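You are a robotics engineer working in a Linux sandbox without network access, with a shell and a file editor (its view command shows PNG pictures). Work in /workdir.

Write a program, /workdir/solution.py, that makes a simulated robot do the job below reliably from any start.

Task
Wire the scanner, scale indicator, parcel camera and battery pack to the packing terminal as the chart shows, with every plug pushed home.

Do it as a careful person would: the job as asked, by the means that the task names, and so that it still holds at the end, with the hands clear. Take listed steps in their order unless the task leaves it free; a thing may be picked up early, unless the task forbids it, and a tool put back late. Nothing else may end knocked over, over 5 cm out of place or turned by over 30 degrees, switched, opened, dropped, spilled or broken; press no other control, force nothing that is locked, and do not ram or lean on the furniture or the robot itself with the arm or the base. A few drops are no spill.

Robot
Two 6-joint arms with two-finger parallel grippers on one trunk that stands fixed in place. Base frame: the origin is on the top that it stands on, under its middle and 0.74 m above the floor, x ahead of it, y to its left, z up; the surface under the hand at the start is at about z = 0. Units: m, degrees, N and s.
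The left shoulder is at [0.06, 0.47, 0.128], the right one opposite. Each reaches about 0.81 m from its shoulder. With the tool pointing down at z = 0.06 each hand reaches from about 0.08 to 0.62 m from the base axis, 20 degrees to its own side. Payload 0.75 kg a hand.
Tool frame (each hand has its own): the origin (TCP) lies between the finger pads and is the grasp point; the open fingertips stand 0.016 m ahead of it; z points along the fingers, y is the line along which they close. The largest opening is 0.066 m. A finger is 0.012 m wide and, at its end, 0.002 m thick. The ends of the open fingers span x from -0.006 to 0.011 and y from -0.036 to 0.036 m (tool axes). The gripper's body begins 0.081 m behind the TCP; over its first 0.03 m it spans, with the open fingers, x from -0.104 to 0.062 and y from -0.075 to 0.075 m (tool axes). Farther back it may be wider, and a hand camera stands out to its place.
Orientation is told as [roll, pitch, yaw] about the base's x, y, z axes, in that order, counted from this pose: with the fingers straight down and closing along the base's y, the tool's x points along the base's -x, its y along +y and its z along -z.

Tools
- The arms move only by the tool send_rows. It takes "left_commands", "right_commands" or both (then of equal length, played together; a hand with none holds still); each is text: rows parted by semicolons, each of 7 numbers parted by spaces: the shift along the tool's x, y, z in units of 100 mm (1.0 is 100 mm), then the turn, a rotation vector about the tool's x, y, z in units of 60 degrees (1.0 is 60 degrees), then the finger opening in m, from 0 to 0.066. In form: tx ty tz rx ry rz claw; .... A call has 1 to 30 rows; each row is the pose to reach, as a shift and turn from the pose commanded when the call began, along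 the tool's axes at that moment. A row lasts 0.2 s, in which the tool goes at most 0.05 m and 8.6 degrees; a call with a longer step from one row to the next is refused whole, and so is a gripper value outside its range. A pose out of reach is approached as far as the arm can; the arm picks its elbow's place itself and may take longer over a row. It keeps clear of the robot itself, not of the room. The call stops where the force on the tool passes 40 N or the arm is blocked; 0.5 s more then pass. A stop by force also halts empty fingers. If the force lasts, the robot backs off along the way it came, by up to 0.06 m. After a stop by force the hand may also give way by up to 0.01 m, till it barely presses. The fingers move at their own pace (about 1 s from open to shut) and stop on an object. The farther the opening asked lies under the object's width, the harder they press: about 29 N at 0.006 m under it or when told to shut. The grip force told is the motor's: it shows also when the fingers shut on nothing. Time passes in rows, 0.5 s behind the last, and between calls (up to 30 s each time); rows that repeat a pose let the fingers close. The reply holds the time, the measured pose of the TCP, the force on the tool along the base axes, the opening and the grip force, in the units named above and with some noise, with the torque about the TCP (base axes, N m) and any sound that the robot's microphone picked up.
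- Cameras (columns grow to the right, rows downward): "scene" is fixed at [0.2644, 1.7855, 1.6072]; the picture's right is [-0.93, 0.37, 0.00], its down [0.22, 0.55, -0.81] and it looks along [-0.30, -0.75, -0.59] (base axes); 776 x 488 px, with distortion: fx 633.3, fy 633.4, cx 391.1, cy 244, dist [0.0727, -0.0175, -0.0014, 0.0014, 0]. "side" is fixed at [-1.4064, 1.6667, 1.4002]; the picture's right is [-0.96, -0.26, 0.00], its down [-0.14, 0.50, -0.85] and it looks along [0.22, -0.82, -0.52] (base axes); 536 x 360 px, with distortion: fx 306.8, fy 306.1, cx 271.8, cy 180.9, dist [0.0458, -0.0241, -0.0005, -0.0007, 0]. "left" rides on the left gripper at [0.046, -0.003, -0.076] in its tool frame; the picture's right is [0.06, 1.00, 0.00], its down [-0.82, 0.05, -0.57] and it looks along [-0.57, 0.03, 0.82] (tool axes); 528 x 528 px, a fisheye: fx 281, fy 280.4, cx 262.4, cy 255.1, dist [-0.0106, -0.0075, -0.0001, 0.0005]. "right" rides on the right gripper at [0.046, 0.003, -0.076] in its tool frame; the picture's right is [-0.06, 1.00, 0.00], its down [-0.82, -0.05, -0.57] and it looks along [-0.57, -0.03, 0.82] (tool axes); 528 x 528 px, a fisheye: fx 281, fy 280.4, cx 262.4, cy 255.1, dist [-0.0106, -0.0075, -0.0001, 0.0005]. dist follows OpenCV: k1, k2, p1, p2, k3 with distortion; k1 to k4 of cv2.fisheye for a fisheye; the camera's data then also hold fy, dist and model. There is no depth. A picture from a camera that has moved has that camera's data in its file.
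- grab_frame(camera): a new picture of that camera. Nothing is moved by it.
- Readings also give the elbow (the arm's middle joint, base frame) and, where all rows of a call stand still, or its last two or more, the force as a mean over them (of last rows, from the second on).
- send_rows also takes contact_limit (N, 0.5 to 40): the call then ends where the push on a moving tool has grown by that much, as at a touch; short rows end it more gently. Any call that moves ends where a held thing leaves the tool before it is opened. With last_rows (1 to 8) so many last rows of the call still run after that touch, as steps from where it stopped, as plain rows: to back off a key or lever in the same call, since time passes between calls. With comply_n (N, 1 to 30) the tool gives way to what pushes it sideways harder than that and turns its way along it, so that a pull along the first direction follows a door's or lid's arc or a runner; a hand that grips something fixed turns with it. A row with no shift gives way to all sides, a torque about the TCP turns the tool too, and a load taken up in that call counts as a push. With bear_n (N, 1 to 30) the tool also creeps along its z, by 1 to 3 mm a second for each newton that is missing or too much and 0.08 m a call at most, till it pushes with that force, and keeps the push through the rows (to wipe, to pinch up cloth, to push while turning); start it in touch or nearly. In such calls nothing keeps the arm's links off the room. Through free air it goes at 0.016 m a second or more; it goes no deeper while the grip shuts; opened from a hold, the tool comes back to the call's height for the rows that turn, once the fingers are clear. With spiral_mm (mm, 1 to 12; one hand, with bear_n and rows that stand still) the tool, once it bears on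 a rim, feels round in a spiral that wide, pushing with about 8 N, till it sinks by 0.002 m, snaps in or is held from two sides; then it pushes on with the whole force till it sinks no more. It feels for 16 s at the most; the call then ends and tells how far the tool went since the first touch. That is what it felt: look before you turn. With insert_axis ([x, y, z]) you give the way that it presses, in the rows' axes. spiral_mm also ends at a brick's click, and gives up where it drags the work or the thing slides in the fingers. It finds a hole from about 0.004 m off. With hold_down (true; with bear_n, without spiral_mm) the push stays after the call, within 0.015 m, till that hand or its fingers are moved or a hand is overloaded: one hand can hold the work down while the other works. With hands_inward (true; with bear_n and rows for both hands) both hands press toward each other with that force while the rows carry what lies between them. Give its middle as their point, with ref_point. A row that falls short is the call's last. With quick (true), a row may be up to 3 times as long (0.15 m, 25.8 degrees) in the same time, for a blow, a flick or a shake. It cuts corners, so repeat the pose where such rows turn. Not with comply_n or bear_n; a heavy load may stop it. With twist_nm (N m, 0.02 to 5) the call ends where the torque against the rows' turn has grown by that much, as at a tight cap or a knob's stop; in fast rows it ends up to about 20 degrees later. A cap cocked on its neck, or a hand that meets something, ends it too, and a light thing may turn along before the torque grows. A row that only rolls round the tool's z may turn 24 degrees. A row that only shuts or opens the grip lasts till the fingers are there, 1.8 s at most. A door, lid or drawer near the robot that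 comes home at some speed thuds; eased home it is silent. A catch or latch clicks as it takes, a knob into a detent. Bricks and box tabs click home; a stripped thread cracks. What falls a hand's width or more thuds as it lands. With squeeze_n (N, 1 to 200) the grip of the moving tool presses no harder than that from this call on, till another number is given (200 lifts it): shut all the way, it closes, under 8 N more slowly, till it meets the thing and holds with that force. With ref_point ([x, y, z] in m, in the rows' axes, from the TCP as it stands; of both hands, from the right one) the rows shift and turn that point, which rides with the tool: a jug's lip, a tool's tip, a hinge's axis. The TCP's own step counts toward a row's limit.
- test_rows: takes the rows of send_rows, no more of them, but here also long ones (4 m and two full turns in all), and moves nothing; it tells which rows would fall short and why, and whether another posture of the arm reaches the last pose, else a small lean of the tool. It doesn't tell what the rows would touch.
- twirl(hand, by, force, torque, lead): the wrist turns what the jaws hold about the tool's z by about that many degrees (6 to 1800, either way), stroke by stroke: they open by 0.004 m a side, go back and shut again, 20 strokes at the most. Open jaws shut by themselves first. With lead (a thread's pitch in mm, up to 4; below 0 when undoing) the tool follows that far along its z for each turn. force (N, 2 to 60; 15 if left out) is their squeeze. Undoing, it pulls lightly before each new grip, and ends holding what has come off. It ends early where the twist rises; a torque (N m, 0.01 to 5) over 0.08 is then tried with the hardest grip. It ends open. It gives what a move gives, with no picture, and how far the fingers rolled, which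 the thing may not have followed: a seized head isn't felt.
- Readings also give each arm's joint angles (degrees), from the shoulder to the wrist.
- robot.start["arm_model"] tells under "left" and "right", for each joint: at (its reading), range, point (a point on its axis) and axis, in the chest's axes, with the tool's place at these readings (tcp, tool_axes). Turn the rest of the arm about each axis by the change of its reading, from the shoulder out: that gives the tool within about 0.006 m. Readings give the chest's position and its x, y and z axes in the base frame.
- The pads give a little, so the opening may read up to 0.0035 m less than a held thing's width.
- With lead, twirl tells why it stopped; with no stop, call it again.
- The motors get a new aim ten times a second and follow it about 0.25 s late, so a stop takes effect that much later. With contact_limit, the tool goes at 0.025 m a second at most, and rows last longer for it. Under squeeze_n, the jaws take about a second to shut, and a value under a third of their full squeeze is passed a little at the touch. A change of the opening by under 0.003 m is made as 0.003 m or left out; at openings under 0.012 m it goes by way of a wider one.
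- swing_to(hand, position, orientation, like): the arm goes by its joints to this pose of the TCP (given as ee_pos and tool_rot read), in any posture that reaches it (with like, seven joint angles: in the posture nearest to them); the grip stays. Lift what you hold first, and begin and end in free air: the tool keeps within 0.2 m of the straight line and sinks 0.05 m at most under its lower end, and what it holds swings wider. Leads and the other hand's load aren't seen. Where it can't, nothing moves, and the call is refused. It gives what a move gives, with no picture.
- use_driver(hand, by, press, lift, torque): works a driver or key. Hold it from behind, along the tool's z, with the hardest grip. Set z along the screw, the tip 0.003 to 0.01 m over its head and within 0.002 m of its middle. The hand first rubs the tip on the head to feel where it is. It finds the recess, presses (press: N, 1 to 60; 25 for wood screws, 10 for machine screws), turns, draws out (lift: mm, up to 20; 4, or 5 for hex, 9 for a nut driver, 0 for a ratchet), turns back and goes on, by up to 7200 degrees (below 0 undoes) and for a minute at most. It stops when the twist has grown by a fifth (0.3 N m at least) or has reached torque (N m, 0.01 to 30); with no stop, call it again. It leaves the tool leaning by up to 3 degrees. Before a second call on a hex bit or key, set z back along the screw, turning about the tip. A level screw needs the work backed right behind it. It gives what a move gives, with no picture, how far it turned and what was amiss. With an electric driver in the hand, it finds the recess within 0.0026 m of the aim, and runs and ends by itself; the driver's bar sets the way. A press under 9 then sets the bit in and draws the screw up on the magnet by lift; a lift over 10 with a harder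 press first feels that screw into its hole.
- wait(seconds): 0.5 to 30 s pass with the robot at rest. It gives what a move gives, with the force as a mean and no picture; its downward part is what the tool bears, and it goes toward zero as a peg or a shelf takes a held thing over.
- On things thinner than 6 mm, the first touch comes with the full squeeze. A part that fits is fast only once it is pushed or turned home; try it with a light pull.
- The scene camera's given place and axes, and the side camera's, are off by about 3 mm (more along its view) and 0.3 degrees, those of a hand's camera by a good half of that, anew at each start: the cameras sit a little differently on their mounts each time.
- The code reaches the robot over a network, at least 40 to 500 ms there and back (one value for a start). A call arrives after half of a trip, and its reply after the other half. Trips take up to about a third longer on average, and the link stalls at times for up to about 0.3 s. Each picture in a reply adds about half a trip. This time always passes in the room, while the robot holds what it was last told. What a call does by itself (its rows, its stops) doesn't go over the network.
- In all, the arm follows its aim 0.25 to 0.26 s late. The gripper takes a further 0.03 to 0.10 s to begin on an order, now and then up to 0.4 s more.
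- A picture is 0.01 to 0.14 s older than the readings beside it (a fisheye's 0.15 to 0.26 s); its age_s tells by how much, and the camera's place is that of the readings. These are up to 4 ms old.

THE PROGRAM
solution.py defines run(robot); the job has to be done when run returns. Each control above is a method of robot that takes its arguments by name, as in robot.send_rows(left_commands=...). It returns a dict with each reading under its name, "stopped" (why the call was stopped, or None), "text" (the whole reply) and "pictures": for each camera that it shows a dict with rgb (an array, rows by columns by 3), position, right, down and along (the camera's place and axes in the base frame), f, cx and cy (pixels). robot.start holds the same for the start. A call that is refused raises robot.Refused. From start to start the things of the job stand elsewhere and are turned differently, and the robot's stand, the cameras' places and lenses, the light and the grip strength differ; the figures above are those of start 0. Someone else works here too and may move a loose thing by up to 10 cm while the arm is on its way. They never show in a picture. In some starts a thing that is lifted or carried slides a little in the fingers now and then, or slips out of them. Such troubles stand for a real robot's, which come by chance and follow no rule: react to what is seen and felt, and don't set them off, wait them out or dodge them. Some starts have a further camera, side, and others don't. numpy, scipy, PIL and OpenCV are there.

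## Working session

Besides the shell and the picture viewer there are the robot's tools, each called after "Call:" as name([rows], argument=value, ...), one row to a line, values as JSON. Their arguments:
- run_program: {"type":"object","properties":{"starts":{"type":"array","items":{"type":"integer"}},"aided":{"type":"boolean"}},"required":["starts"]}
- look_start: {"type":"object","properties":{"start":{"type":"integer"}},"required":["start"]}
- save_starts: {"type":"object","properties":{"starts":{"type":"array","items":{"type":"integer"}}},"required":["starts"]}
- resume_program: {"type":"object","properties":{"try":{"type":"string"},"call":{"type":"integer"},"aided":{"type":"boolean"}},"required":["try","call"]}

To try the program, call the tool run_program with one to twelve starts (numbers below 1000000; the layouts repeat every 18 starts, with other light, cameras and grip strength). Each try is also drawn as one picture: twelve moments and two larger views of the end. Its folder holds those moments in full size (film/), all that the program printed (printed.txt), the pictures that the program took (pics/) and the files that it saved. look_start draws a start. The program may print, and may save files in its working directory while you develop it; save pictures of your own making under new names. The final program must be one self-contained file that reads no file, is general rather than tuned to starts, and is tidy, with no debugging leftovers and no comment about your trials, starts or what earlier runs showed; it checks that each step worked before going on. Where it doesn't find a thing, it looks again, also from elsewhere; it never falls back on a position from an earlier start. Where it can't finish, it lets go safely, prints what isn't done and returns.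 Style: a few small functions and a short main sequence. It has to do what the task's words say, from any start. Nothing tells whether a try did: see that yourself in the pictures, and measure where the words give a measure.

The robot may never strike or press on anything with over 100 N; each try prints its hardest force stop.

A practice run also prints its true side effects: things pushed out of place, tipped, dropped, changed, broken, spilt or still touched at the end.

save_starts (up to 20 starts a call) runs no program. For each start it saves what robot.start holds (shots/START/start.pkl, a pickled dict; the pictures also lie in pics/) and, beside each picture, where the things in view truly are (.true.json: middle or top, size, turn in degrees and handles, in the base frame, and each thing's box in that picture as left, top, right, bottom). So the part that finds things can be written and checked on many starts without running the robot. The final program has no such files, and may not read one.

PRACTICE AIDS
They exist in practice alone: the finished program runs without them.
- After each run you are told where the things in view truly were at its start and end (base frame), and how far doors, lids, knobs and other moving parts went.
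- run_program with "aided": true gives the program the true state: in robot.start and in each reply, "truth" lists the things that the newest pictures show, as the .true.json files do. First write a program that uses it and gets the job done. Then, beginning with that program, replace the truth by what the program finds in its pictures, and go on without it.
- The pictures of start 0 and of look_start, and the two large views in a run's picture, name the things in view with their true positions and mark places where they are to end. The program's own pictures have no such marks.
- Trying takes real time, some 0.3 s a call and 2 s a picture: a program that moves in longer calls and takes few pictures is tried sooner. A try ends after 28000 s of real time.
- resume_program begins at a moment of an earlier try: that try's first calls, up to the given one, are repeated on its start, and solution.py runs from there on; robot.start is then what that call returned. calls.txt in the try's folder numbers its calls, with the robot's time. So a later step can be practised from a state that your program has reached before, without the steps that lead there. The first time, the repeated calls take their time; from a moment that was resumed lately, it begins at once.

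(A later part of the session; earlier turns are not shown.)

```bash
cd /workdir; cat dev/core.py
```

```text
from functools import lru_cache

import cv2
import numpy as np
from scipy.spatial.transform import Rotation

MM, DEG = 0.001, np.pi / 180
DOWN = np.diag([-1.0, 1.0, -1.0])
SOCKET_Z = 32 * MM
LABELS = [  # text, y, z, letter height (mm), +1 for light print and -1 for dark
    ("DATA", 264.3, 48.7, 8.65, -1), ("SCANNER", 264.8, 12.7, 8.47, -1),
    ("DATA", 164.6, 48.7, 8.65, -1), ("SCALE", 164.9, 12.75, 8.47, -1),
    ("SCALE", 75.0, 48.8, 8.25, 1), ("SCANNER", 25.0, 48.8, 5.61, 1),
    ("POWER", -25.1, 48.85, 7.43, 1), ("CAMERA", -74.8, 48.9, 6.42, 1),
    ("PACKING TERMINAL", -0.2, 12.75, 8.48, 1),
    ("DATA", -165.0, 48.75, 8.65, -1), ("CAMERA", -164.8, 12.8, 8.47, -1),
    ("OUTPUT", -264.7, 48.8, 6.84, 1), ("BATTERY", -265.0, 12.85, 8.7, 1)]
MOUTHS = [  # y, width, height (mm), round, rimmed
    (265, 13.2, 5.5, 0, 0), (165, 4.6, 4.6, 1, 0), (75, 5.4, 5.4, 1, 1), (25, 14.0, 6.5, 0, 1),
    (-25, 7.4, 7.4, 1, 1), (-75, 13.7, 10.0, 0, 1), (-165, 13.0, 9.3, 0, 0), (-265, 7.4, 7.4, 1, 1)]
GLYPHS = {  # advance, left and right end of the ink, where a capital is 1409 high
    "A": (1479, 51, 1425), "B": (1479, 137, 1386), "C": (1479, 84, 1423), "D": (1479, 137, 1393),
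    "E": (1366, 137, 1286), "G": (1593, 84, 1467), "I": (569, 137, 432), "K": (1479, 137, 1460),
    "L": (1251, 137, 1188), "M": (1706, 137, 1569), "N": (1479, 137, 1341), "O": (1593, 84, 1507),
    "P": (1366, 137, 1296), "R": (1479, 137, 1437), "S": (1366, 59, 1286), "T": (1251, 23, 1229),
    "U": (1479, 123, 1353), "W": (1933, 2, 1931), "Y": (1366, 35, 1333), " ": (569, 0, 0)}
KERNING = {"AT": -152, "TA": -152, "PA": -152, "RY": -76}
INK_STEP = 0.06 * MM


# ---------------------------------------------------------------- poses and cameras

def frame(position=(0, 0, 0), rotation=np.eye(3)):
    pose = np.eye(4)
    pose[:3, :3], pose[:3, 3] = rotation, position
    return pose


def inverse(pose):
    return frame(-pose[:3, :3].T @ pose[:3, 3], pose[:3, :3].T)


def turn(vector):
    return cv2.Rodrigues(np.asarray(vector, float))[0]


def step(twist):
    """The pose that a shift and a rotation vector lead to."""
    return frame(twist[:3], turn(twist[3:]))


def between(a, b):
    """Shift and rotation vector from pose a to pose b, in a's axes."""
    d = inverse(a) @ b
    return np.r_[d[:3, 3], Rotation.from_matrix(d[:3, :3]).as_rotvec()]


def apply(pose, points):
    return np.asarray(points) @ pose[:3, :3].T + pose[:3, 3]


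def square(columns):
    u, _, vt = np.linalg.svd(np.transpose(columns))
    return u @ vt


def tool_pose(position, angles):
    return frame(position, Rotation.from_euler("xyz", angles, degrees=True).as_matrix() @ DOWN)


def heading(pose):
    """The turn of a plug or a tool about the vertical."""
    return np.arctan2(-pose[0, 1], pose[1, 1])


def wrapped(angle):
    return (angle + np.pi) % (2 * np.pi) - np.pi


def apart(a, b):
    """The level distance between two poses."""
    return np.linalg.norm((a - b)[:2, 3])


def slopes(function, x, delta=1e-6):
    """A function's value and its Jacobian at x."""
    value = function(x)
    return value, np.array([(function(x + d) - value) / delta for d in np.eye(len(x)) * delta]).T


class View:
    """A fisheye picture of a hand camera; pose is where the camera is held to be."""

    def __init__(self, picture):
        self.rgb = picture["rgb"].astype(np.float32)
        self.grey = self.rgb.mean(2)
        self.focal = np.array([picture["f"], picture["fy"]])
        self.centre = np.array([picture["cx"], picture["cy"]])
        self.bend = np.r_[np.asarray(picture["dist"])[::-1], 1.0]
        self.pose = frame(picture["position"], square([picture[k] for k in ("right", "down", "along")]))

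    def project(self, points, pose=None):
        pose = self.pose if pose is None else pose
        p = (np.asarray(points) - pose[:3, 3]) @ pose[:3, :3]
        radius = np.hypot(p[..., 0], p[..., 1]) + 1e-12
        angle = np.arctan2(radius, p[..., 2])
        scale = angle * np.polyval(self.bend, angle ** 2) / radius
        return p[..., :2] * scale[..., None] * self.focal + self.centre

    def shows(self, pixels):
        size = self.grey.shape[0]
        return ((np.linalg.norm(pixels - size / 2, axis=-1) < 0.53 * size)
                & (pixels.min(-1) > 4) & (pixels.max(-1) < size - 5))

    @staticmethod
    def sample(image, pixels):
        return cv2.remap(image, pixels.astype(np.float32), None, cv2.INTER_CUBIC)


# ---------------------------------------------------------------- print on the device fronts

def letter_strokes(letter):
    sheet = np.zeros((400, 400), np.uint8)
    cv2.putText(sheet, letter, (40, 340), cv2.FONT_HERSHEY_SIMPLEX, 12, 255, 1)
    points = np.argwhere(sheet)[:, ::-1]
    return (points - (points.min(0) + points.max(0)) / 2) / np.maximum(np.ptp(points, axis=0), 1)


def draw_word(text, height):
    """A word in bold type, centred in its picture, and each letter's ends from that centre."""
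    unit = height / 1409
    starts = np.cumsum([0] + [GLYPHS[c][0] + KERNING.get(text[i:i + 2], 0) for i, c in enumerate(text)])
    ends = np.array([np.add(GLYPHS[c][1:], x) for c, x in zip(text, starts)]) * unit
    ends -= (ends[0, 0] + ends[-1, 1]) / 2
    half = (np.array([ends[-1, 1], height / 2]) / INK_STEP + 100).astype(int)
    sheet = np.zeros(2 * half[::-1] + 1, np.float32)
    for letter, (left, right) in zip(text, ends):
        if letter != " ":
            size = [max(right - left - 295 * unit, 0), (1209 if letter in "CGOS" else 1169) * unit]
            at = np.round((letter_strokes(letter) * size + [(left + right) / 2, 0]) / INK_STEP + half)
            sheet[at[:, 1].astype(int), at[:, 0].astype(int)] = 1
    pen = [int(width * unit / INK_STEP) | 1 for width in (290, 240)]
    return cv2.dilate(sheet, cv2.getStructuringElement(cv2.MORPH_ELLIPSE, pen)), ends


class Mark:
    """A patch of a device front whose place in the row's frame is known."""

    def __init__(self, ink, y, z, size, offset=0.0):
        self.ink, self.size, self.offset = ink, np.array(size), offset
        self.point = np.array([0, y - offset, z])

    @lru_cache(None)
    def template(self, grain):
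        width, height = (self.size / grain).astype(int) | 1
        across, down = np.meshgrid(np.arange(width) - width // 2, np.arange(height) - height // 2)
        at = np.dstack([across * grain + self.offset, down * grain]) / INK_STEP
        soft = cv2.GaussianBlur(self.ink, (0, 0), 0.9 * grain / INK_STEP)
        return View.sample(soft, at + np.array(self.ink.shape[::-1]) // 2)

    def find(self, view, reach, least):
        """The pixel at which the mark shows within reach of its expected place, or None."""
        pixels = view.project(self.point + np.array([[0, 0, 0], [0, MM, 0], [0, 0, MM]]))
        seen_grain = MM / np.sqrt(abs(np.linalg.det(pixels[1:] - pixels[0])) + 1e-9)
        if not view.shows(pixels[0]) or seen_grain > 1.6 * MM:
            return None
        grain = (0.3 if seen_grain < 0.42 * MM else 0.5 if seen_grain < 0.8 * MM else 0.8) * MM
        template, spare = self.template(grain), int(reach / grain) + 2
        front = front_picture(view, self.point, np.array(template.shape) // 2 + spare, grain)
        score, shift = summit(cv2.matchTemplate(front, template, cv2.TM_CCOEFF_NORMED))
        return view.project(self.point - np.r_[0, shift] * grain) if score > least else None


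@lru_cache(None)
def marks(whole_words):
    """The labels as whole words, or in pairs of letters together with the sockets' mouths."""
    found = []
    for text, y, z, height, sign in LABELS:
        ink, ends = draw_word(text, height * MM)
        for part in np.array_split(ends, 1 if whole_words else len(text) // 2):
            left, right = part[0, 0], part[-1, 1]
            size = (right - left + 2 * MM, (height + 4) * MM)
            found.append(Mark(ink * sign, y * MM, z * MM, size, (left + right) / 2))
    across, down = np.meshgrid(*[np.arange(-250, 251) * INK_STEP / MM] * 2)
    for y, width, height, is_round, rimmed in [] if whole_words else MOUTHS:
        out = (np.hypot(across, down) - width / 2 if is_round
               else np.maximum(abs(across) - width / 2, abs(down) - height / 2))
        ink = (abs(out) < 0.4) * 1.0 if rimmed else (out < 0) * -1.0
        found.append(Mark(ink.astype(np.float32), y * MM, SOCKET_Z, ((width + 5) * MM, (height + 5) * MM)))
    return found


def front_picture(view, middle, half, grain):
    """The plane of the device fronts seen square on, half = (rows, columns) round its middle."""
    across, down = np.meshgrid(np.arange(-half[1], half[1] + 1), np.arange(-half[0], half[0] + 1))
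    return view.sample(view.grey, view.project(middle - np.dstack([0 * down, across, down]) * grain))


def summit(scores):
    """The best score and its place from the map's middle, to a fraction of a cell."""
    _, best, _, (i, j) = cv2.minMaxLoc(scores)
    if not (0 < i < scores.shape[1] - 1 and 0 < j < scores.shape[0] - 1):
        return 0.0, np.zeros(2)
    fraction = [(a - c) / (2 * (a - 2 * b + c) - 1e-9) for a, b, c in (scores[j, i - 1:i + 2], scores[j - 1:j + 2, i])]
    return best, np.add([i, j], fraction) - np.array(scores.shape[::-1]) // 2


def fit_camera(view, prior, spread, pairs, noise):
    """Fits the view's pose to (point, pixel) pairs; gives its covariance and the pairs that agree."""
    points, pixels = (np.array(side) for side in zip(*pairs))
    twist, belief = between(prior, view.pose), np.linalg.inv(spread)
    for scale in np.geomspace(8, 2 * noise, 9):
        miss, jacobian = slopes(lambda t: (view.project(points, prior @ step(t)) - pixels).ravel(), twist)
        distance = np.hypot(miss[::2], miss[1::2])
        weight = np.repeat((2 / scale) ** 2 / (1 + (distance / scale) ** 2) ** 2, 2)
        information = belief + (jacobian.T * weight) @ jacobian
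        twist = twist - np.linalg.solve(information, jacobian.T @ (weight * miss) + belief @ twist)
    view.pose = prior @ step(twist)
    return np.linalg.inv(information), int((distance < 4 * noise).sum())


def register(view, prior, spread):
    """Corrects the view's pose by the print that it shows; gives the covariance and the marks used."""
    doubt = 3 * np.sqrt(np.trace(spread[:3, :3]) + 0.02 * np.trace(spread[3:, 3:]))
    stages = [(True, min(doubt, 25 * MM), 0.55, 1.0)] if doubt > 8 * MM else []
    for whole_words, reach, least, noise in stages + [(False, 5 * MM, 0.75, 0.4), (False, 1.5 * MM, 0.78, 0.2)]:
        pairs = [(mark.point, mark.find(view, reach, least)) for mark in marks(whole_words)]
        pairs = [pair for pair in pairs if pair[1] is not None]
        left, agreed = fit_camera(view, prior, spread, pairs, noise) if pairs else (spread, 0)
    if agreed < (3 if stages else 1):
        view.pose, left, agreed = prior, spread, 0
    return left, agreed


# ---------------------------------------------------------------- arm geometry and calibration

class Chain:
    """Kinematics of one arm in the base frame, with joint angles in radians."""

    def __init__(self, model, chest):
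        self.used = [i for i, axis in enumerate(model["axis"]) if any(axis)]
        axes = np.array(model["axis"])[self.used]
        self.axes = axes / np.linalg.norm(axes, axis=1)[:, None]
        self.points = np.array(model["point"])[self.used] + chest
        self.zero = np.array(model["at"])[self.used] * DEG
        self.limits = np.array(model["range"])[self.used].T * DEG
        self.home = frame(np.add(model["tcp"], chest), square(model["tool_axes"]))

    def links(self, joints):
        poses = [np.eye(4)]
        for axis, point, angle in zip(self.axes, self.points, joints - self.zero):
            rotation = turn(axis * angle)
            poses.append(poses[-1] @ frame(point - rotation @ point, rotation))
        return np.array(poses[1:])

    def forward(self, joints):
        return self.links(joints)[-1] @ self.home

    def jacobian(self, joints, point=(0, 0, 0)):
        """Motion of a point of the tool for each joint: shift and turn in the base's axes."""
        links = self.links(joints)
        axes = np.einsum("jab,jb->ja", links[:, :3, :3], self.axes)
        pivots = np.einsum("jab,jb->ja", links[:, :3, :3], self.points) + links[:, :3, 3]
        return np.hstack([np.cross(axes, apply(links[-1] @ self.home, point) - pivots), axes]).T

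    def solve(self, goal, joints):
        """The joints nearest to the given ones that reach the goal, and whether they do."""
        weights = np.array([1, 1, 1, 0.1, 0.1, 0.1])
        for _ in range(40):
            pose = self.forward(joints)
            miss = (between(pose, goal).reshape(2, 3) @ pose[:3, :3].T).ravel() * weights
            if abs(miss).max() < 2e-6:
                break
            jacobian = self.jacobian(joints) * weights[:, None]
            change = np.linalg.solve(jacobian.T @ jacobian + 1e-5 * np.eye(6), jacobian.T @ miss)
            joints = joints + change / max(1, abs(change).max() / 0.3)
        return joints, abs(miss).max() < 0.2 * MM

    def match(self, pose, joints):
        """The coarsely read joints, refined by the finely read pose."""
        weights = np.array([1, 1, 1, 0.1, 0.1, 0.1]) / (0.1 * MM)
        now = self.forward(joints)
        miss = (between(now, pose).reshape(2, 3) @ now[:3, :3].T).ravel() * weights
        jacobian = self.jacobian(joints) * weights[:, None]
        return joints + np.linalg.solve(jacobian.T @ jacobian + np.eye(6) / (0.1 * DEG) ** 2, jacobian.T @ miss)


class Calibration:
    """Kalman filter for the row's place and for how far each arm truly is from its readings."""

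    ROW = [15 * MM, 15 * MM, 3 * DEG]
    ARM = np.r_[np.array([1, 0.7, 0.9, 2.5, 2.5, 3.5, 1, 1.5]) * DEG, [1.3 * MM] * 3, [0.2 * DEG] * 3, [1.5 * MM] * 3]
    PLAY = np.r_[[0.4 * MM] * 3, [0.2 * DEG] * 3]

    def __init__(self):
        spread = np.r_[self.ROW, self.ARM, self.PLAY, self.ARM, self.PLAY]
        self.state, self.covariance = np.zeros(len(spread)), np.diag(spread ** 2)
        size = len(self.ARM) + len(self.PLAY)
        self.slots = {hand: np.r_[0:3, 3 + i * size:3 + (i + 1) * size] for i, hand in enumerate(("left", "right"))}

    def row(self):
        return step(np.r_[self.state[:2], 0, 0, 0, self.state[2]])

    def tool(self, arm, joints, values=None):
        """The tool's true pose in the row's frame at these joint readings."""
        v = self.state[self.slots[arm.hand]] if values is None else values
        true = joints + v[3:9]
        true[1:3] += v[9:11] * arm.chain.jacobian(joints)[2, 1:3]
        row = step(np.r_[v[:2], 0, 0, 0, v[2]] - np.r_[v[17:20], 0, 0, 0])
        return inverse(row) @ arm.chain.forward(true) @ step(v[20:26])

    def mount(self, arm, values=None):
        v = self.state[self.slots[arm.hand]] if values is None else values
        return arm.mount @ step(v[11:17])

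    def loosen(self, arm, travel):
        """The unmodelled part of the error changes as the arm moves."""
        play, kept = self.slots[arm.hand][-6:], np.exp(-0.05 - travel / (60 * MM))
        self.state[play] *= kept
        self.covariance[play] *= kept
        self.covariance[:, play] *= kept
        self.covariance[play, play] += (1 - kept ** 2) * self.PLAY ** 2

    def expect(self, arm):
        slots = self.slots[arm.hand]

        def camera(values):
            return self.tool(arm, arm.joints, values) @ self.mount(arm, values)

        pose = camera(self.state[slots])
        gain = np.zeros((6, len(self.state)))
        gain[:, slots] = slopes(lambda values: between(pose, camera(values)), self.state[slots])[1]
        return pose, gain, gain @ self.covariance @ gain.T

    def update(self, arm, view, start=None):
        """Places the view in the row's frame and learns from it; gives the marks that it showed."""
        prior, gain, spread = self.expect(arm)
        view.pose = prior if start is None else start
        left, agreed = register(view, prior, spread)
        blend = self.covariance @ gain.T @ np.linalg.inv(spread)
        self.state += blend @ between(prior, view.pose)
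        self.covariance -= blend @ (spread - left) @ blend.T
        return agreed


def row_guesses(view):
    """Distinct places of the row at which single labels show in the view, best first."""
    grain, scored, guesses = 1.0 * MM, [], []
    camera = view.pose[:3, 3]
    for x in camera[0] + np.geomspace(0.1, 0.45, 22):
        middle = np.array([x, camera[1], SOCKET_Z])
        front = front_picture(view, middle, (60, 300), grain)
        for mark in marks(True):
            score, (across, down) = summit(cv2.matchTemplate(front, mark.template(grain), cv2.TM_CCOEFF_NORMED))
            if score > 0.55 and abs(middle[2] - down * grain - mark.point[2]) < 35 * MM:
                scored.append((score, x, middle[1] - across * grain - mark.point[1]))
    for _, x, y in sorted(scored, reverse=True):
        if all(np.hypot(x - other[0], y - other[1]) > 20 * MM for other in guesses):
            guesses.append(np.array([x, y, 0]))
    return guesses[:8]


def find_row(calibration, arm, view):
    """Starts an arm's calibration from a guess that enough of the print agrees with; tells if there is one."""
    expected, _, spread = calibration.expect(arm)
    for roll in np.array([0, 5, -5, 10, -10]) * DEG:
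        view.pose = rolled = expected @ inverse(arm.mount) @ step([0, 0, 0, 0, 0, roll]) @ arm.mount
        for guess in row_guesses(view):
            view.pose = frame(-guess) @ rolled
            if register(view, view.pose, spread)[1] >= 10:
                if not calibration.state.any():
                    calibration.state[:2] = guess[:2]
                return calibration.update(arm, view, view.pose) >= 10
    return False
```

```bash
cd /workdir; cat dev/plugs.py dev/arm.py
```

```text
from core import *
from collections import namedtuple
from itertools import product
# ---------------------------------------------------------------- plugs in pictures

Lead = namedtuple("Lead", "name half tip sockets hue contrast")
LEADS = [  # half the plug's body, its tip's length, y of the device's and the terminal's socket, colour
    Lead("yellow", (15 * MM, 9 * MM, 6 * MM), 9 * MM, (265 * MM, 25 * MM), (0.5, -0.92), (0.4, 0.6, -1.0)),
    Lead("white", (15 * MM, 6 * MM, 6 * MM), 14 * MM, (165 * MM, 75 * MM), (0.3, 0.11), (1.0, -0.3, 0.0)),
    Lead("blue", (15 * MM, 9 * MM, 7 * MM), 13 * MM, (-165 * MM, -75 * MM), (-0.2, 0.7), (-0.3, -0.7, 1.0)),
    Lead("red", (15 * MM, 6.5 * MM, 6.5 * MM), 10 * MM, (-265 * MM, -25 * MM), (1.35, 0.06), (1.0, -0.6, -0.4))]
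ROUNDING = 2 * MM
RELIEF = np.array([[-15, 4.0], [-25, 2.8]]) * MM  # place along the plug and radius, at both ends


class Colours:
    """A view's colours against the table's, and which lead each pixel may belong to."""

    def __init__(self, view):
        self.view = view
        grid = np.mgrid[-0.3:-0.01:0.01, -0.4:0.4:0.01, 0:1].reshape(3, -1).T
        pixels = view.project(grid)
        table = view.sample(view.rgb, pixels[view.shows(pixels)][None])[0]
        green = table[table[:, 1] > 1.2 * table[:, 0] + 3]
        self.ratio = view.rgb / np.median(green if len(green) > 30 else table, axis=0).astype(np.float32)
        soft = np.log(cv2.GaussianBlur(self.ratio, (0, 0), 0.8) + 0.03)
        hue = soft[..., ::2] - soft[..., 1:2]
        distances = [np.linalg.norm(hue - lead.hue, axis=2) for lead in LEADS]
        nearest, bright = np.argmin(distances, axis=0), soft.max(2)
        self.bare, self.masks = np.float32(np.linalg.norm(hue, axis=2) < 0.17), {}
        for i, lead in enumerate(LEADS):
            telling = bright > 0.3 if lead.name == "white" else (distances[i] < np.linalg.norm(hue, axis=2)) & (bright > -0.5)
            self.masks[lead] = ((nearest == i) & telling).astype(np.uint8)

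    def share(self, mask, points):
        """The share of these points (the last axis but one) that show within the mask."""
        pixels = self.view.project(points)
        return np.mean(self.view.sample(np.float32(mask), pixels) * self.view.shows(pixels), axis=-1)

    @lru_cache(8)
    def contrast(self, lead):
        return cv2.GaussianBlur(self.ratio @ np.float32(lead.contrast), (0, 0), 0.6)


def unit(vectors):
    return vectors / (np.linalg.norm(vectors, axis=-1, keepdims=True) + 1e-12)


def outline(lead, eye):
    """Points on the plug's outline as seen from eye, with outward normals, all in the plug's frame."""
    core, centres, normals = np.array(lead.half) - ROUNDING, [], []
    for axis, first, second in product(range(3), (-1, 1), (-1, 1)):
        middle, along = core * np.roll([0, first, second], axis), np.eye(3)[axis]
        facing = np.delete((eye - middle) * middle, axis) > 0
        if facing[0] != facing[1]:
            normal = unit(np.cross(along, eye - middle))
            for share in np.linspace(-0.9, 0.9, 11 if axis == 0 else 7):
                centres.append(middle + share * core * along)
                normals.append(normal * np.sign(normal @ middle))
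    for angle in np.arange(10, 360, 20) * DEG:
        normal = turn(unit(eye) * angle) @ unit(np.cross(eye, [1, 0, 0]))
        centres.append(core * np.sign(normal))
        normals.append(unit(normal - unit(eye - centres[-1]) * (normal @ unit(eye - centres[-1]))))
    normals = np.array(normals)
    points = centres + ROUNDING * normals
    places = np.linspace(*RELIEF[:, 0], 8)
    tail, radii = np.outer(places, [1, 0, 0]), np.interp(-places, -RELIEF[:, 0], RELIEF[:, 1])[:, None]
    clear = np.all(np.linalg.norm(np.cross(unit(points - eye), (tail - eye)[:, None]), axis=2) > radii + 0.6 * MM, axis=0)
    sides = np.repeat(np.outer([-1, 1], unit(np.cross([1, 0, 0], eye))), 6, axis=0)
    flanks = np.tile(tail[1:-1], (2, 1)) + np.tile(radii[1:-1], (2, 1)) * sides
    spans = np.sort((np.outer([-1, 1], np.add(lead.half, 0.6 * MM))[:, None] - eye) / (flanks - eye + 1e-9), axis=0)
    free = spans[0].max(1) > spans[1].min(1)
    return np.vstack([points[clear], flanks[free]]), np.vstack([normals[clear], sides[free]])


def edges(colours, lead, pose, reach):
    """Outline points, their directions in the picture, the edge's pixels and whether one was found."""
    view = colours.view
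    points, normals = outline(lead, apply(inverse(pose), view.pose[:3, 3]))
    pixels = view.project(apply(pose, points))
    outward = unit(view.project(apply(pose, points + 0.2 * MM * normals)) - pixels)
    offsets = np.arange(-reach - 3, reach + 3.1, 0.5)
    profile = view.sample(colours.contrast(lead), pixels[:, None] + offsets[:, None] * outward[:, None])
    fall = profile[:, 5:-7] - profile[:, 7:-5]
    beyond = np.maximum(profile[:, 12:] - sum(lead.contrast), 0)
    merit = (fall - 0.3 * beyond) * np.exp(-0.5 * (offsets[6:-6] / reach) ** 2)
    peak = np.zeros(fall.shape, bool)
    peak[:, 1:-1] = (fall[:, 1:-1] >= fall[:, :-2]) & (fall[:, 1:-1] > fall[:, 2:])
    rows, best = np.arange(len(points)), np.where(peak, merit, -9)[:, 1:-1].argmax(1) + 1
    a, b, c = (fall[rows, best + i] for i in (-1, 0, 1))
    shift = 0.2 + offsets[6:-6][best] + 0.25 * np.clip((a - c) / (a - 2 * b + c - 1e-9), -1, 1)
    found = peak[rows, best] & (merit[rows, best] > 0.04) & view.shows(pixels)
    return points, outward, pixels + shift[:, None] * outward, found


def fit_plug(colours, lead, prior, spread, reaches=(8, 5, 3, 2)):
    """The plug's pose that fits its outline best, and the share of the outline that agrees."""
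    view, twist, belief = colours.view, np.zeros(6), np.diag(np.asarray(spread) ** -2.0)
    for reach in reaches:
        points, outward, pixels, found = edges(colours, lead, prior @ step(twist), reach)
        for scale in (reach / 2, reach / 3, reach / 4):
            miss, jacobian = slopes(lambda t: ((view.project(apply(prior @ step(t), points)) - pixels) * outward).sum(1), twist)
            weight = found * (1.5 / scale) ** 2 / (1 + (miss / scale) ** 2) ** 2
            twist = twist - np.linalg.solve(belief + (jacobian.T * weight) @ jacobian, jacobian.T @ (weight * miss) + belief @ twist)
    return prior @ step(twist), float(np.mean(found & (abs(miss) < 0.8)))


def lying(lead, x, y, heading, on_edge=False):
    return frame([x, y, lead.half[1 if on_edge else 2]], turn([0, 0, heading]) @ turn([on_edge * np.pi / 2, 0, 0]))


def on_open_table(points):
    """Whether these places lie before the devices or beside them."""
    return (points[..., 0] < -8 * MM) | (abs(points[..., 1]) > 310 * MM)


def thick_spots(colours, lead):
    """Places over the table where the lead's colour is too wide to be its cable."""
    view = colours.view
    grid = np.mgrid[-0.42:0.1:0.002, -0.55:0.55:0.002, 0:1][..., 0].transpose(1, 2, 0) + [0, 0, lead.half[2]]
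    pixels, distance = view.project(grid), np.linalg.norm(grid - view.pose[:3, 3], axis=2)
    width = view.sample(cv2.distanceTransform(colours.masks[lead], cv2.DIST_L2, 5), pixels) * distance / view.focal[0]
    width = cv2.GaussianBlur(width * view.shows(pixels) * on_open_table(grid) * (distance < 0.42), (0, 0), 1.5)
    spots = (width == cv2.dilate(width, np.ones((17, 17)))) & (width > 3.2 * MM) & (width < 14 * MM)
    return grid[spots][np.argsort(-width[spots])][:6]


def rough_pose(colours, lead, spot):
    """The lying pose round the spot at which the lead's colour fills the body and not its surroundings."""
    view, (length, width, height) = colours.view, lead.half
    body = np.array(list(product(np.linspace(-0.85, 0.85, 6), (-0.7, 0, 0.7), (-0.7, 0.8)))) * lead.half
    tail = np.outer([-20 * MM, -23 * MM, -26 * MM, -30 * MM], [1, 0, 0])
    round_it = np.array([(x, s * (width + 5 * MM), 0) for x in np.linspace(-25, 20, 8) * MM for s in (-1, 1)]
                        + [(length + d * MM, y * width, height) for d in (4, 8) for y in (-0.6, 0, 0.6)])
    weights = np.r_[[1 / len(body)] * len(body), [0.3 / len(tail)] * len(tail), [-0.7 / len(round_it)] * len(round_it)]
    poses = [lying(lead, *spot[:2], heading) @ frame([x * MM, y * MM, 0])
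             for heading in np.arange(0, 360, 10) * DEG for x in range(-9, 10, 3) for y in (-2, 0, 2)]
    points = np.vstack([body, tail, round_it])
    mask = cv2.GaussianBlur(np.float32(colours.masks[lead]), (0, 0), 1.0)
    return poses[(view.sample(mask, view.project([apply(pose, points) for pose in poses])) @ weights).argmax()]


ON_TABLE = np.r_[5 * MM, 5 * MM, 0.7 * MM, 1.5 * DEG, 1.5 * DEG, 15 * DEG]


def lying_plugs(colours, lead):
    """Pose and agreement of each plug of this lead that the view shows on the table, best first."""
    fits = []
    for spot in thick_spots(colours, lead):
        rough = rough_pose(colours, lead, spot)
        both_ways = [fit_plug(colours, lead, rough @ frame(rotation=turn([0, 0, angle])), ON_TABLE) for angle in (0, np.pi)]
        fits.append(max(both_ways, key=lambda fit: fit[1]))
    return sorted(fits, key=lambda fit: -fit[1])
from plugs import *
# ---------------------------------------------------------------- moving an arm

OPEN = 66 * MM
MOST_LAG = 7.0 * DEG  # the waist counts as blocked a little beyond this; a harder push has to slant
STIFFNESS = np.array([85, 260, 250, 75, 85, 50.0])  # N m for each radian that a joint is off its command


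class Trouble(Exception):
    """A step did not work and has to be tried anew."""


def path_between(start, goal, stride):
    twist = between(start, goal)
    count = int(np.ceil(max(np.linalg.norm(twist[:3]) / stride, np.linalg.norm(twist[3:]) / (5 * DEG), 1)))
    return [start @ step(twist * i / count) for i in range(1, count + 1)]


class Arm:
    """One soft arm, steered by its tool's true pose in the row's frame."""

    def __init__(self, robot, hand, calibration):
        start = robot.start
        self.robot, self.hand, self.calibration = robot, hand, calibration
        self.chain = Chain(start["arm_model"][hand], start["chest position"])
        self.seen = tool_pose(start[hand + "_ee_pos"], start[hand + "_tool_rot"])
        self.mount = inverse(self.seen) @ View(start["pictures"][hand]).pose
        self.slack, self.bias, self.opening, self.centre, self.snapped = np.zeros(6), np.zeros(6), OPEN, 0.0, False
        self.read(start)
        self.command = self.joints

    def read(self, reply):
        before, self.seen = self.seen, tool_pose(reply[self.hand + "_ee_pos"], reply[self.hand + "_tool_rot"])
        self.joints = self.chain.match(self.seen, np.array(reply[self.hand + "_joint angles"])[self.chain.used] * DEG)
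        self.width, self.force = reply[self.hand + "_width"], np.array(reply[self.hand + "_ft_force"])
        self.snapped |= "snap" in str(reply.get("heard"))
        moved = between(before, self.seen)
        self.calibration.loosen(self, np.linalg.norm(moved[:3]) + 0.1 * np.linalg.norm(moved[3:]))

    def pose(self):
        return self.calibration.tool(self, self.joints)

    def camera(self):
        return self.calibration.mount(self)

    def picture(self):
        return View(self.robot.grab_frame(camera=self.hand)["pictures"][self.hand])

    def look(self):
        view = self.picture()
        self.calibration.update(self, view)
        return view

    def posture(self, pose):
        """Rough joints for a pose of the base frame, with the elbow up and the wrist unturned."""
        out, sense = pose[:3, 3] - self.chain.points[0], self.chain.axes[0, 2]
        bearing = np.arctan2(out[1], out[0])
        return np.array([sense * bearing, 0.2, 1.7, 0, 1.0, sense * wrapped(bearing - heading(pose))])

    def joints_for(self, goal, joints=None):
        """The readings at which the tool truly is at the goal, or None where it is out of reach."""
        if joints is None:
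            joints = self.posture(self.calibration.row() @ goal)
        for _ in range(3):
            aim = self.chain.forward(joints) @ inverse(self.calibration.tool(self, joints)) @ goal
            joints, reached = self.chain.solve(aim, joints)
        low, high = self.chain.limits
        return joints if reached and np.all((low + 2 * DEG < joints) & (joints < high - 2 * DEG)) else None

    def strain(self, goal):
        """How awkward the goal is: 0 well within reach, 1 at a limit, near the shoulder or with a straight wrist."""
        joints = self.joints_for(goal)
        if joints is None:
            return np.inf
        low, high = self.chain.limits
        wrist = apply(self.chain.links(joints)[4], self.chain.points[4]) - self.chain.points[0]
        room = [np.minimum(joints - low, high - joints).min() / (12 * DEG) - 0.3, joints[2] / (30 * DEG) - 0.4,
                joints[4] / (16 * DEG) - 0.3, (np.hypot(*wrist[:2]) - 0.11) / 0.04]
        return max(1 - min(room), 0)

    def give(self, joints):
        """How far each joint sags under its command, and how far its friction lets it lag."""
        levers = self.chain.jacobian(joints)[2] * [0, 1, 1, 0, 0, 0]
        wrist = self.chain.jacobian(joints, (0, 0, -0.12))[2] * [0, 0, 0, 1, 1, 0]
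        sag = levers * [0, 2.2, 1.7, 0, 0, 0] + 8 * wrist
        return sag * DEG + self.bias, (np.array([0.2, 0.25, 0.38, 0.1, 0.08, 0.15]) + abs(levers) * [0, 0.75, 0, 0, 0, 0]) * DEG

    def call(self, control, command, **arguments):
        """Runs a control that is to leave the joints with this command."""
        try:
            reply = control(**arguments)
        except self.robot.Refused as refusal:
            raise Trouble(f"the {self.hand} arm refused: {refusal}")
        self.read(reply)
        self.command = command
        if reply["stopped"] or "out of reach" in reply["text"]:
            self.command = self.joints
            raise Trouble(f"the {self.hand} arm stopped: {reply['stopped'] or 'out of reach'}")

    def send(self, commands):
        """Plays these joint commands as rows, and lets the arm come to rest."""
        now = self.chain.forward(self.command)
        twists = [between(now, self.chain.forward(command)) for command in commands + commands[-1:]]
        rows = [np.r_[twist[:3] / 0.1, twist[3:] / (60 * DEG), self.opening] for twist in twists]
        text = ";".join(" ".join(f"{value:.7f}" for value in row) for row in rows)
        self.call(self.robot.send_rows, commands[-1], **{self.hand + "_commands": text})

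    def follow(self, stations):
        """Leads the joints through these readings, allowing for sag and friction."""
        joints, commands = self.joints, []
        for station in stations:
            sag, friction = self.give(station)
            self.slack = np.clip(self.slack + 8 * (station - joints), -friction, friction)
            commands.append(station + sag + self.slack)
            joints = station
        self.send(commands)
        self.bias += np.clip(0.4 * (joints - self.joints), -0.2 * DEG, 0.2 * DEG)

    def move(self, *goals, stride=25 * MM):
        stations, pose = [self.joints], self.pose()
        for goal in goals:
            for pose in path_between(pose, goal, stride):
                stations.append(self.joints_for(pose, stations[-1]))
                if stations[-1] is None:
                    raise Trouble(f"the {self.hand} hand can't get there")
        for first in range(1, len(stations), 28):
            self.follow(stations[first:first + 28])

    def swing(self, pose):
        """Goes by the joints to a pose of the base frame."""
        joints = self.chain.solve(pose, self.posture(pose))[0]
        angles = Rotation.from_matrix(pose[:3, :3] @ DOWN).as_euler("xyz", degrees=True)
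        self.call(self.robot.swing_to, joints, hand=self.hand, position=pose[:3, 3].tolist(),
                  orientation=angles.tolist(), like=np.insert(joints / DEG, 2, 0).tolist())
        sag, friction = self.give(self.joints)
        self.slack = np.clip(self.command - self.joints - sag, -friction, friction)

    def grip(self, opening):
        self.opening = opening
        self.send([self.command])

    def press(self, goal, point, force):
        """Commands the goal, and on top of it what makes the point of the tool push into the row with the force."""
        station, row = self.joints_for(goal, self.joints), self.calibration.row()
        jacobian, (sag, friction) = self.chain.jacobian(station, point), self.give(station)
        way = self.joints_for(frame([2 * MM, 0, 0]) @ goal, station) - self.joints
        self.slack = np.clip(8 * way, -friction, friction) * (force > 0)
        ahead, aside = row[:3, :2].T @ jacobian[:3] / STIFFNESS
        lag = station + sag + self.slack + ahead * force - self.joints
        lag += aside * (np.clip(lag[0], -MOST_LAG, MOST_LAG) - lag[0]) / aside[0]
        self.send([self.command + (self.joints + lag - self.command) * share for share in (1 / 3, 2 / 3, 1)])
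```

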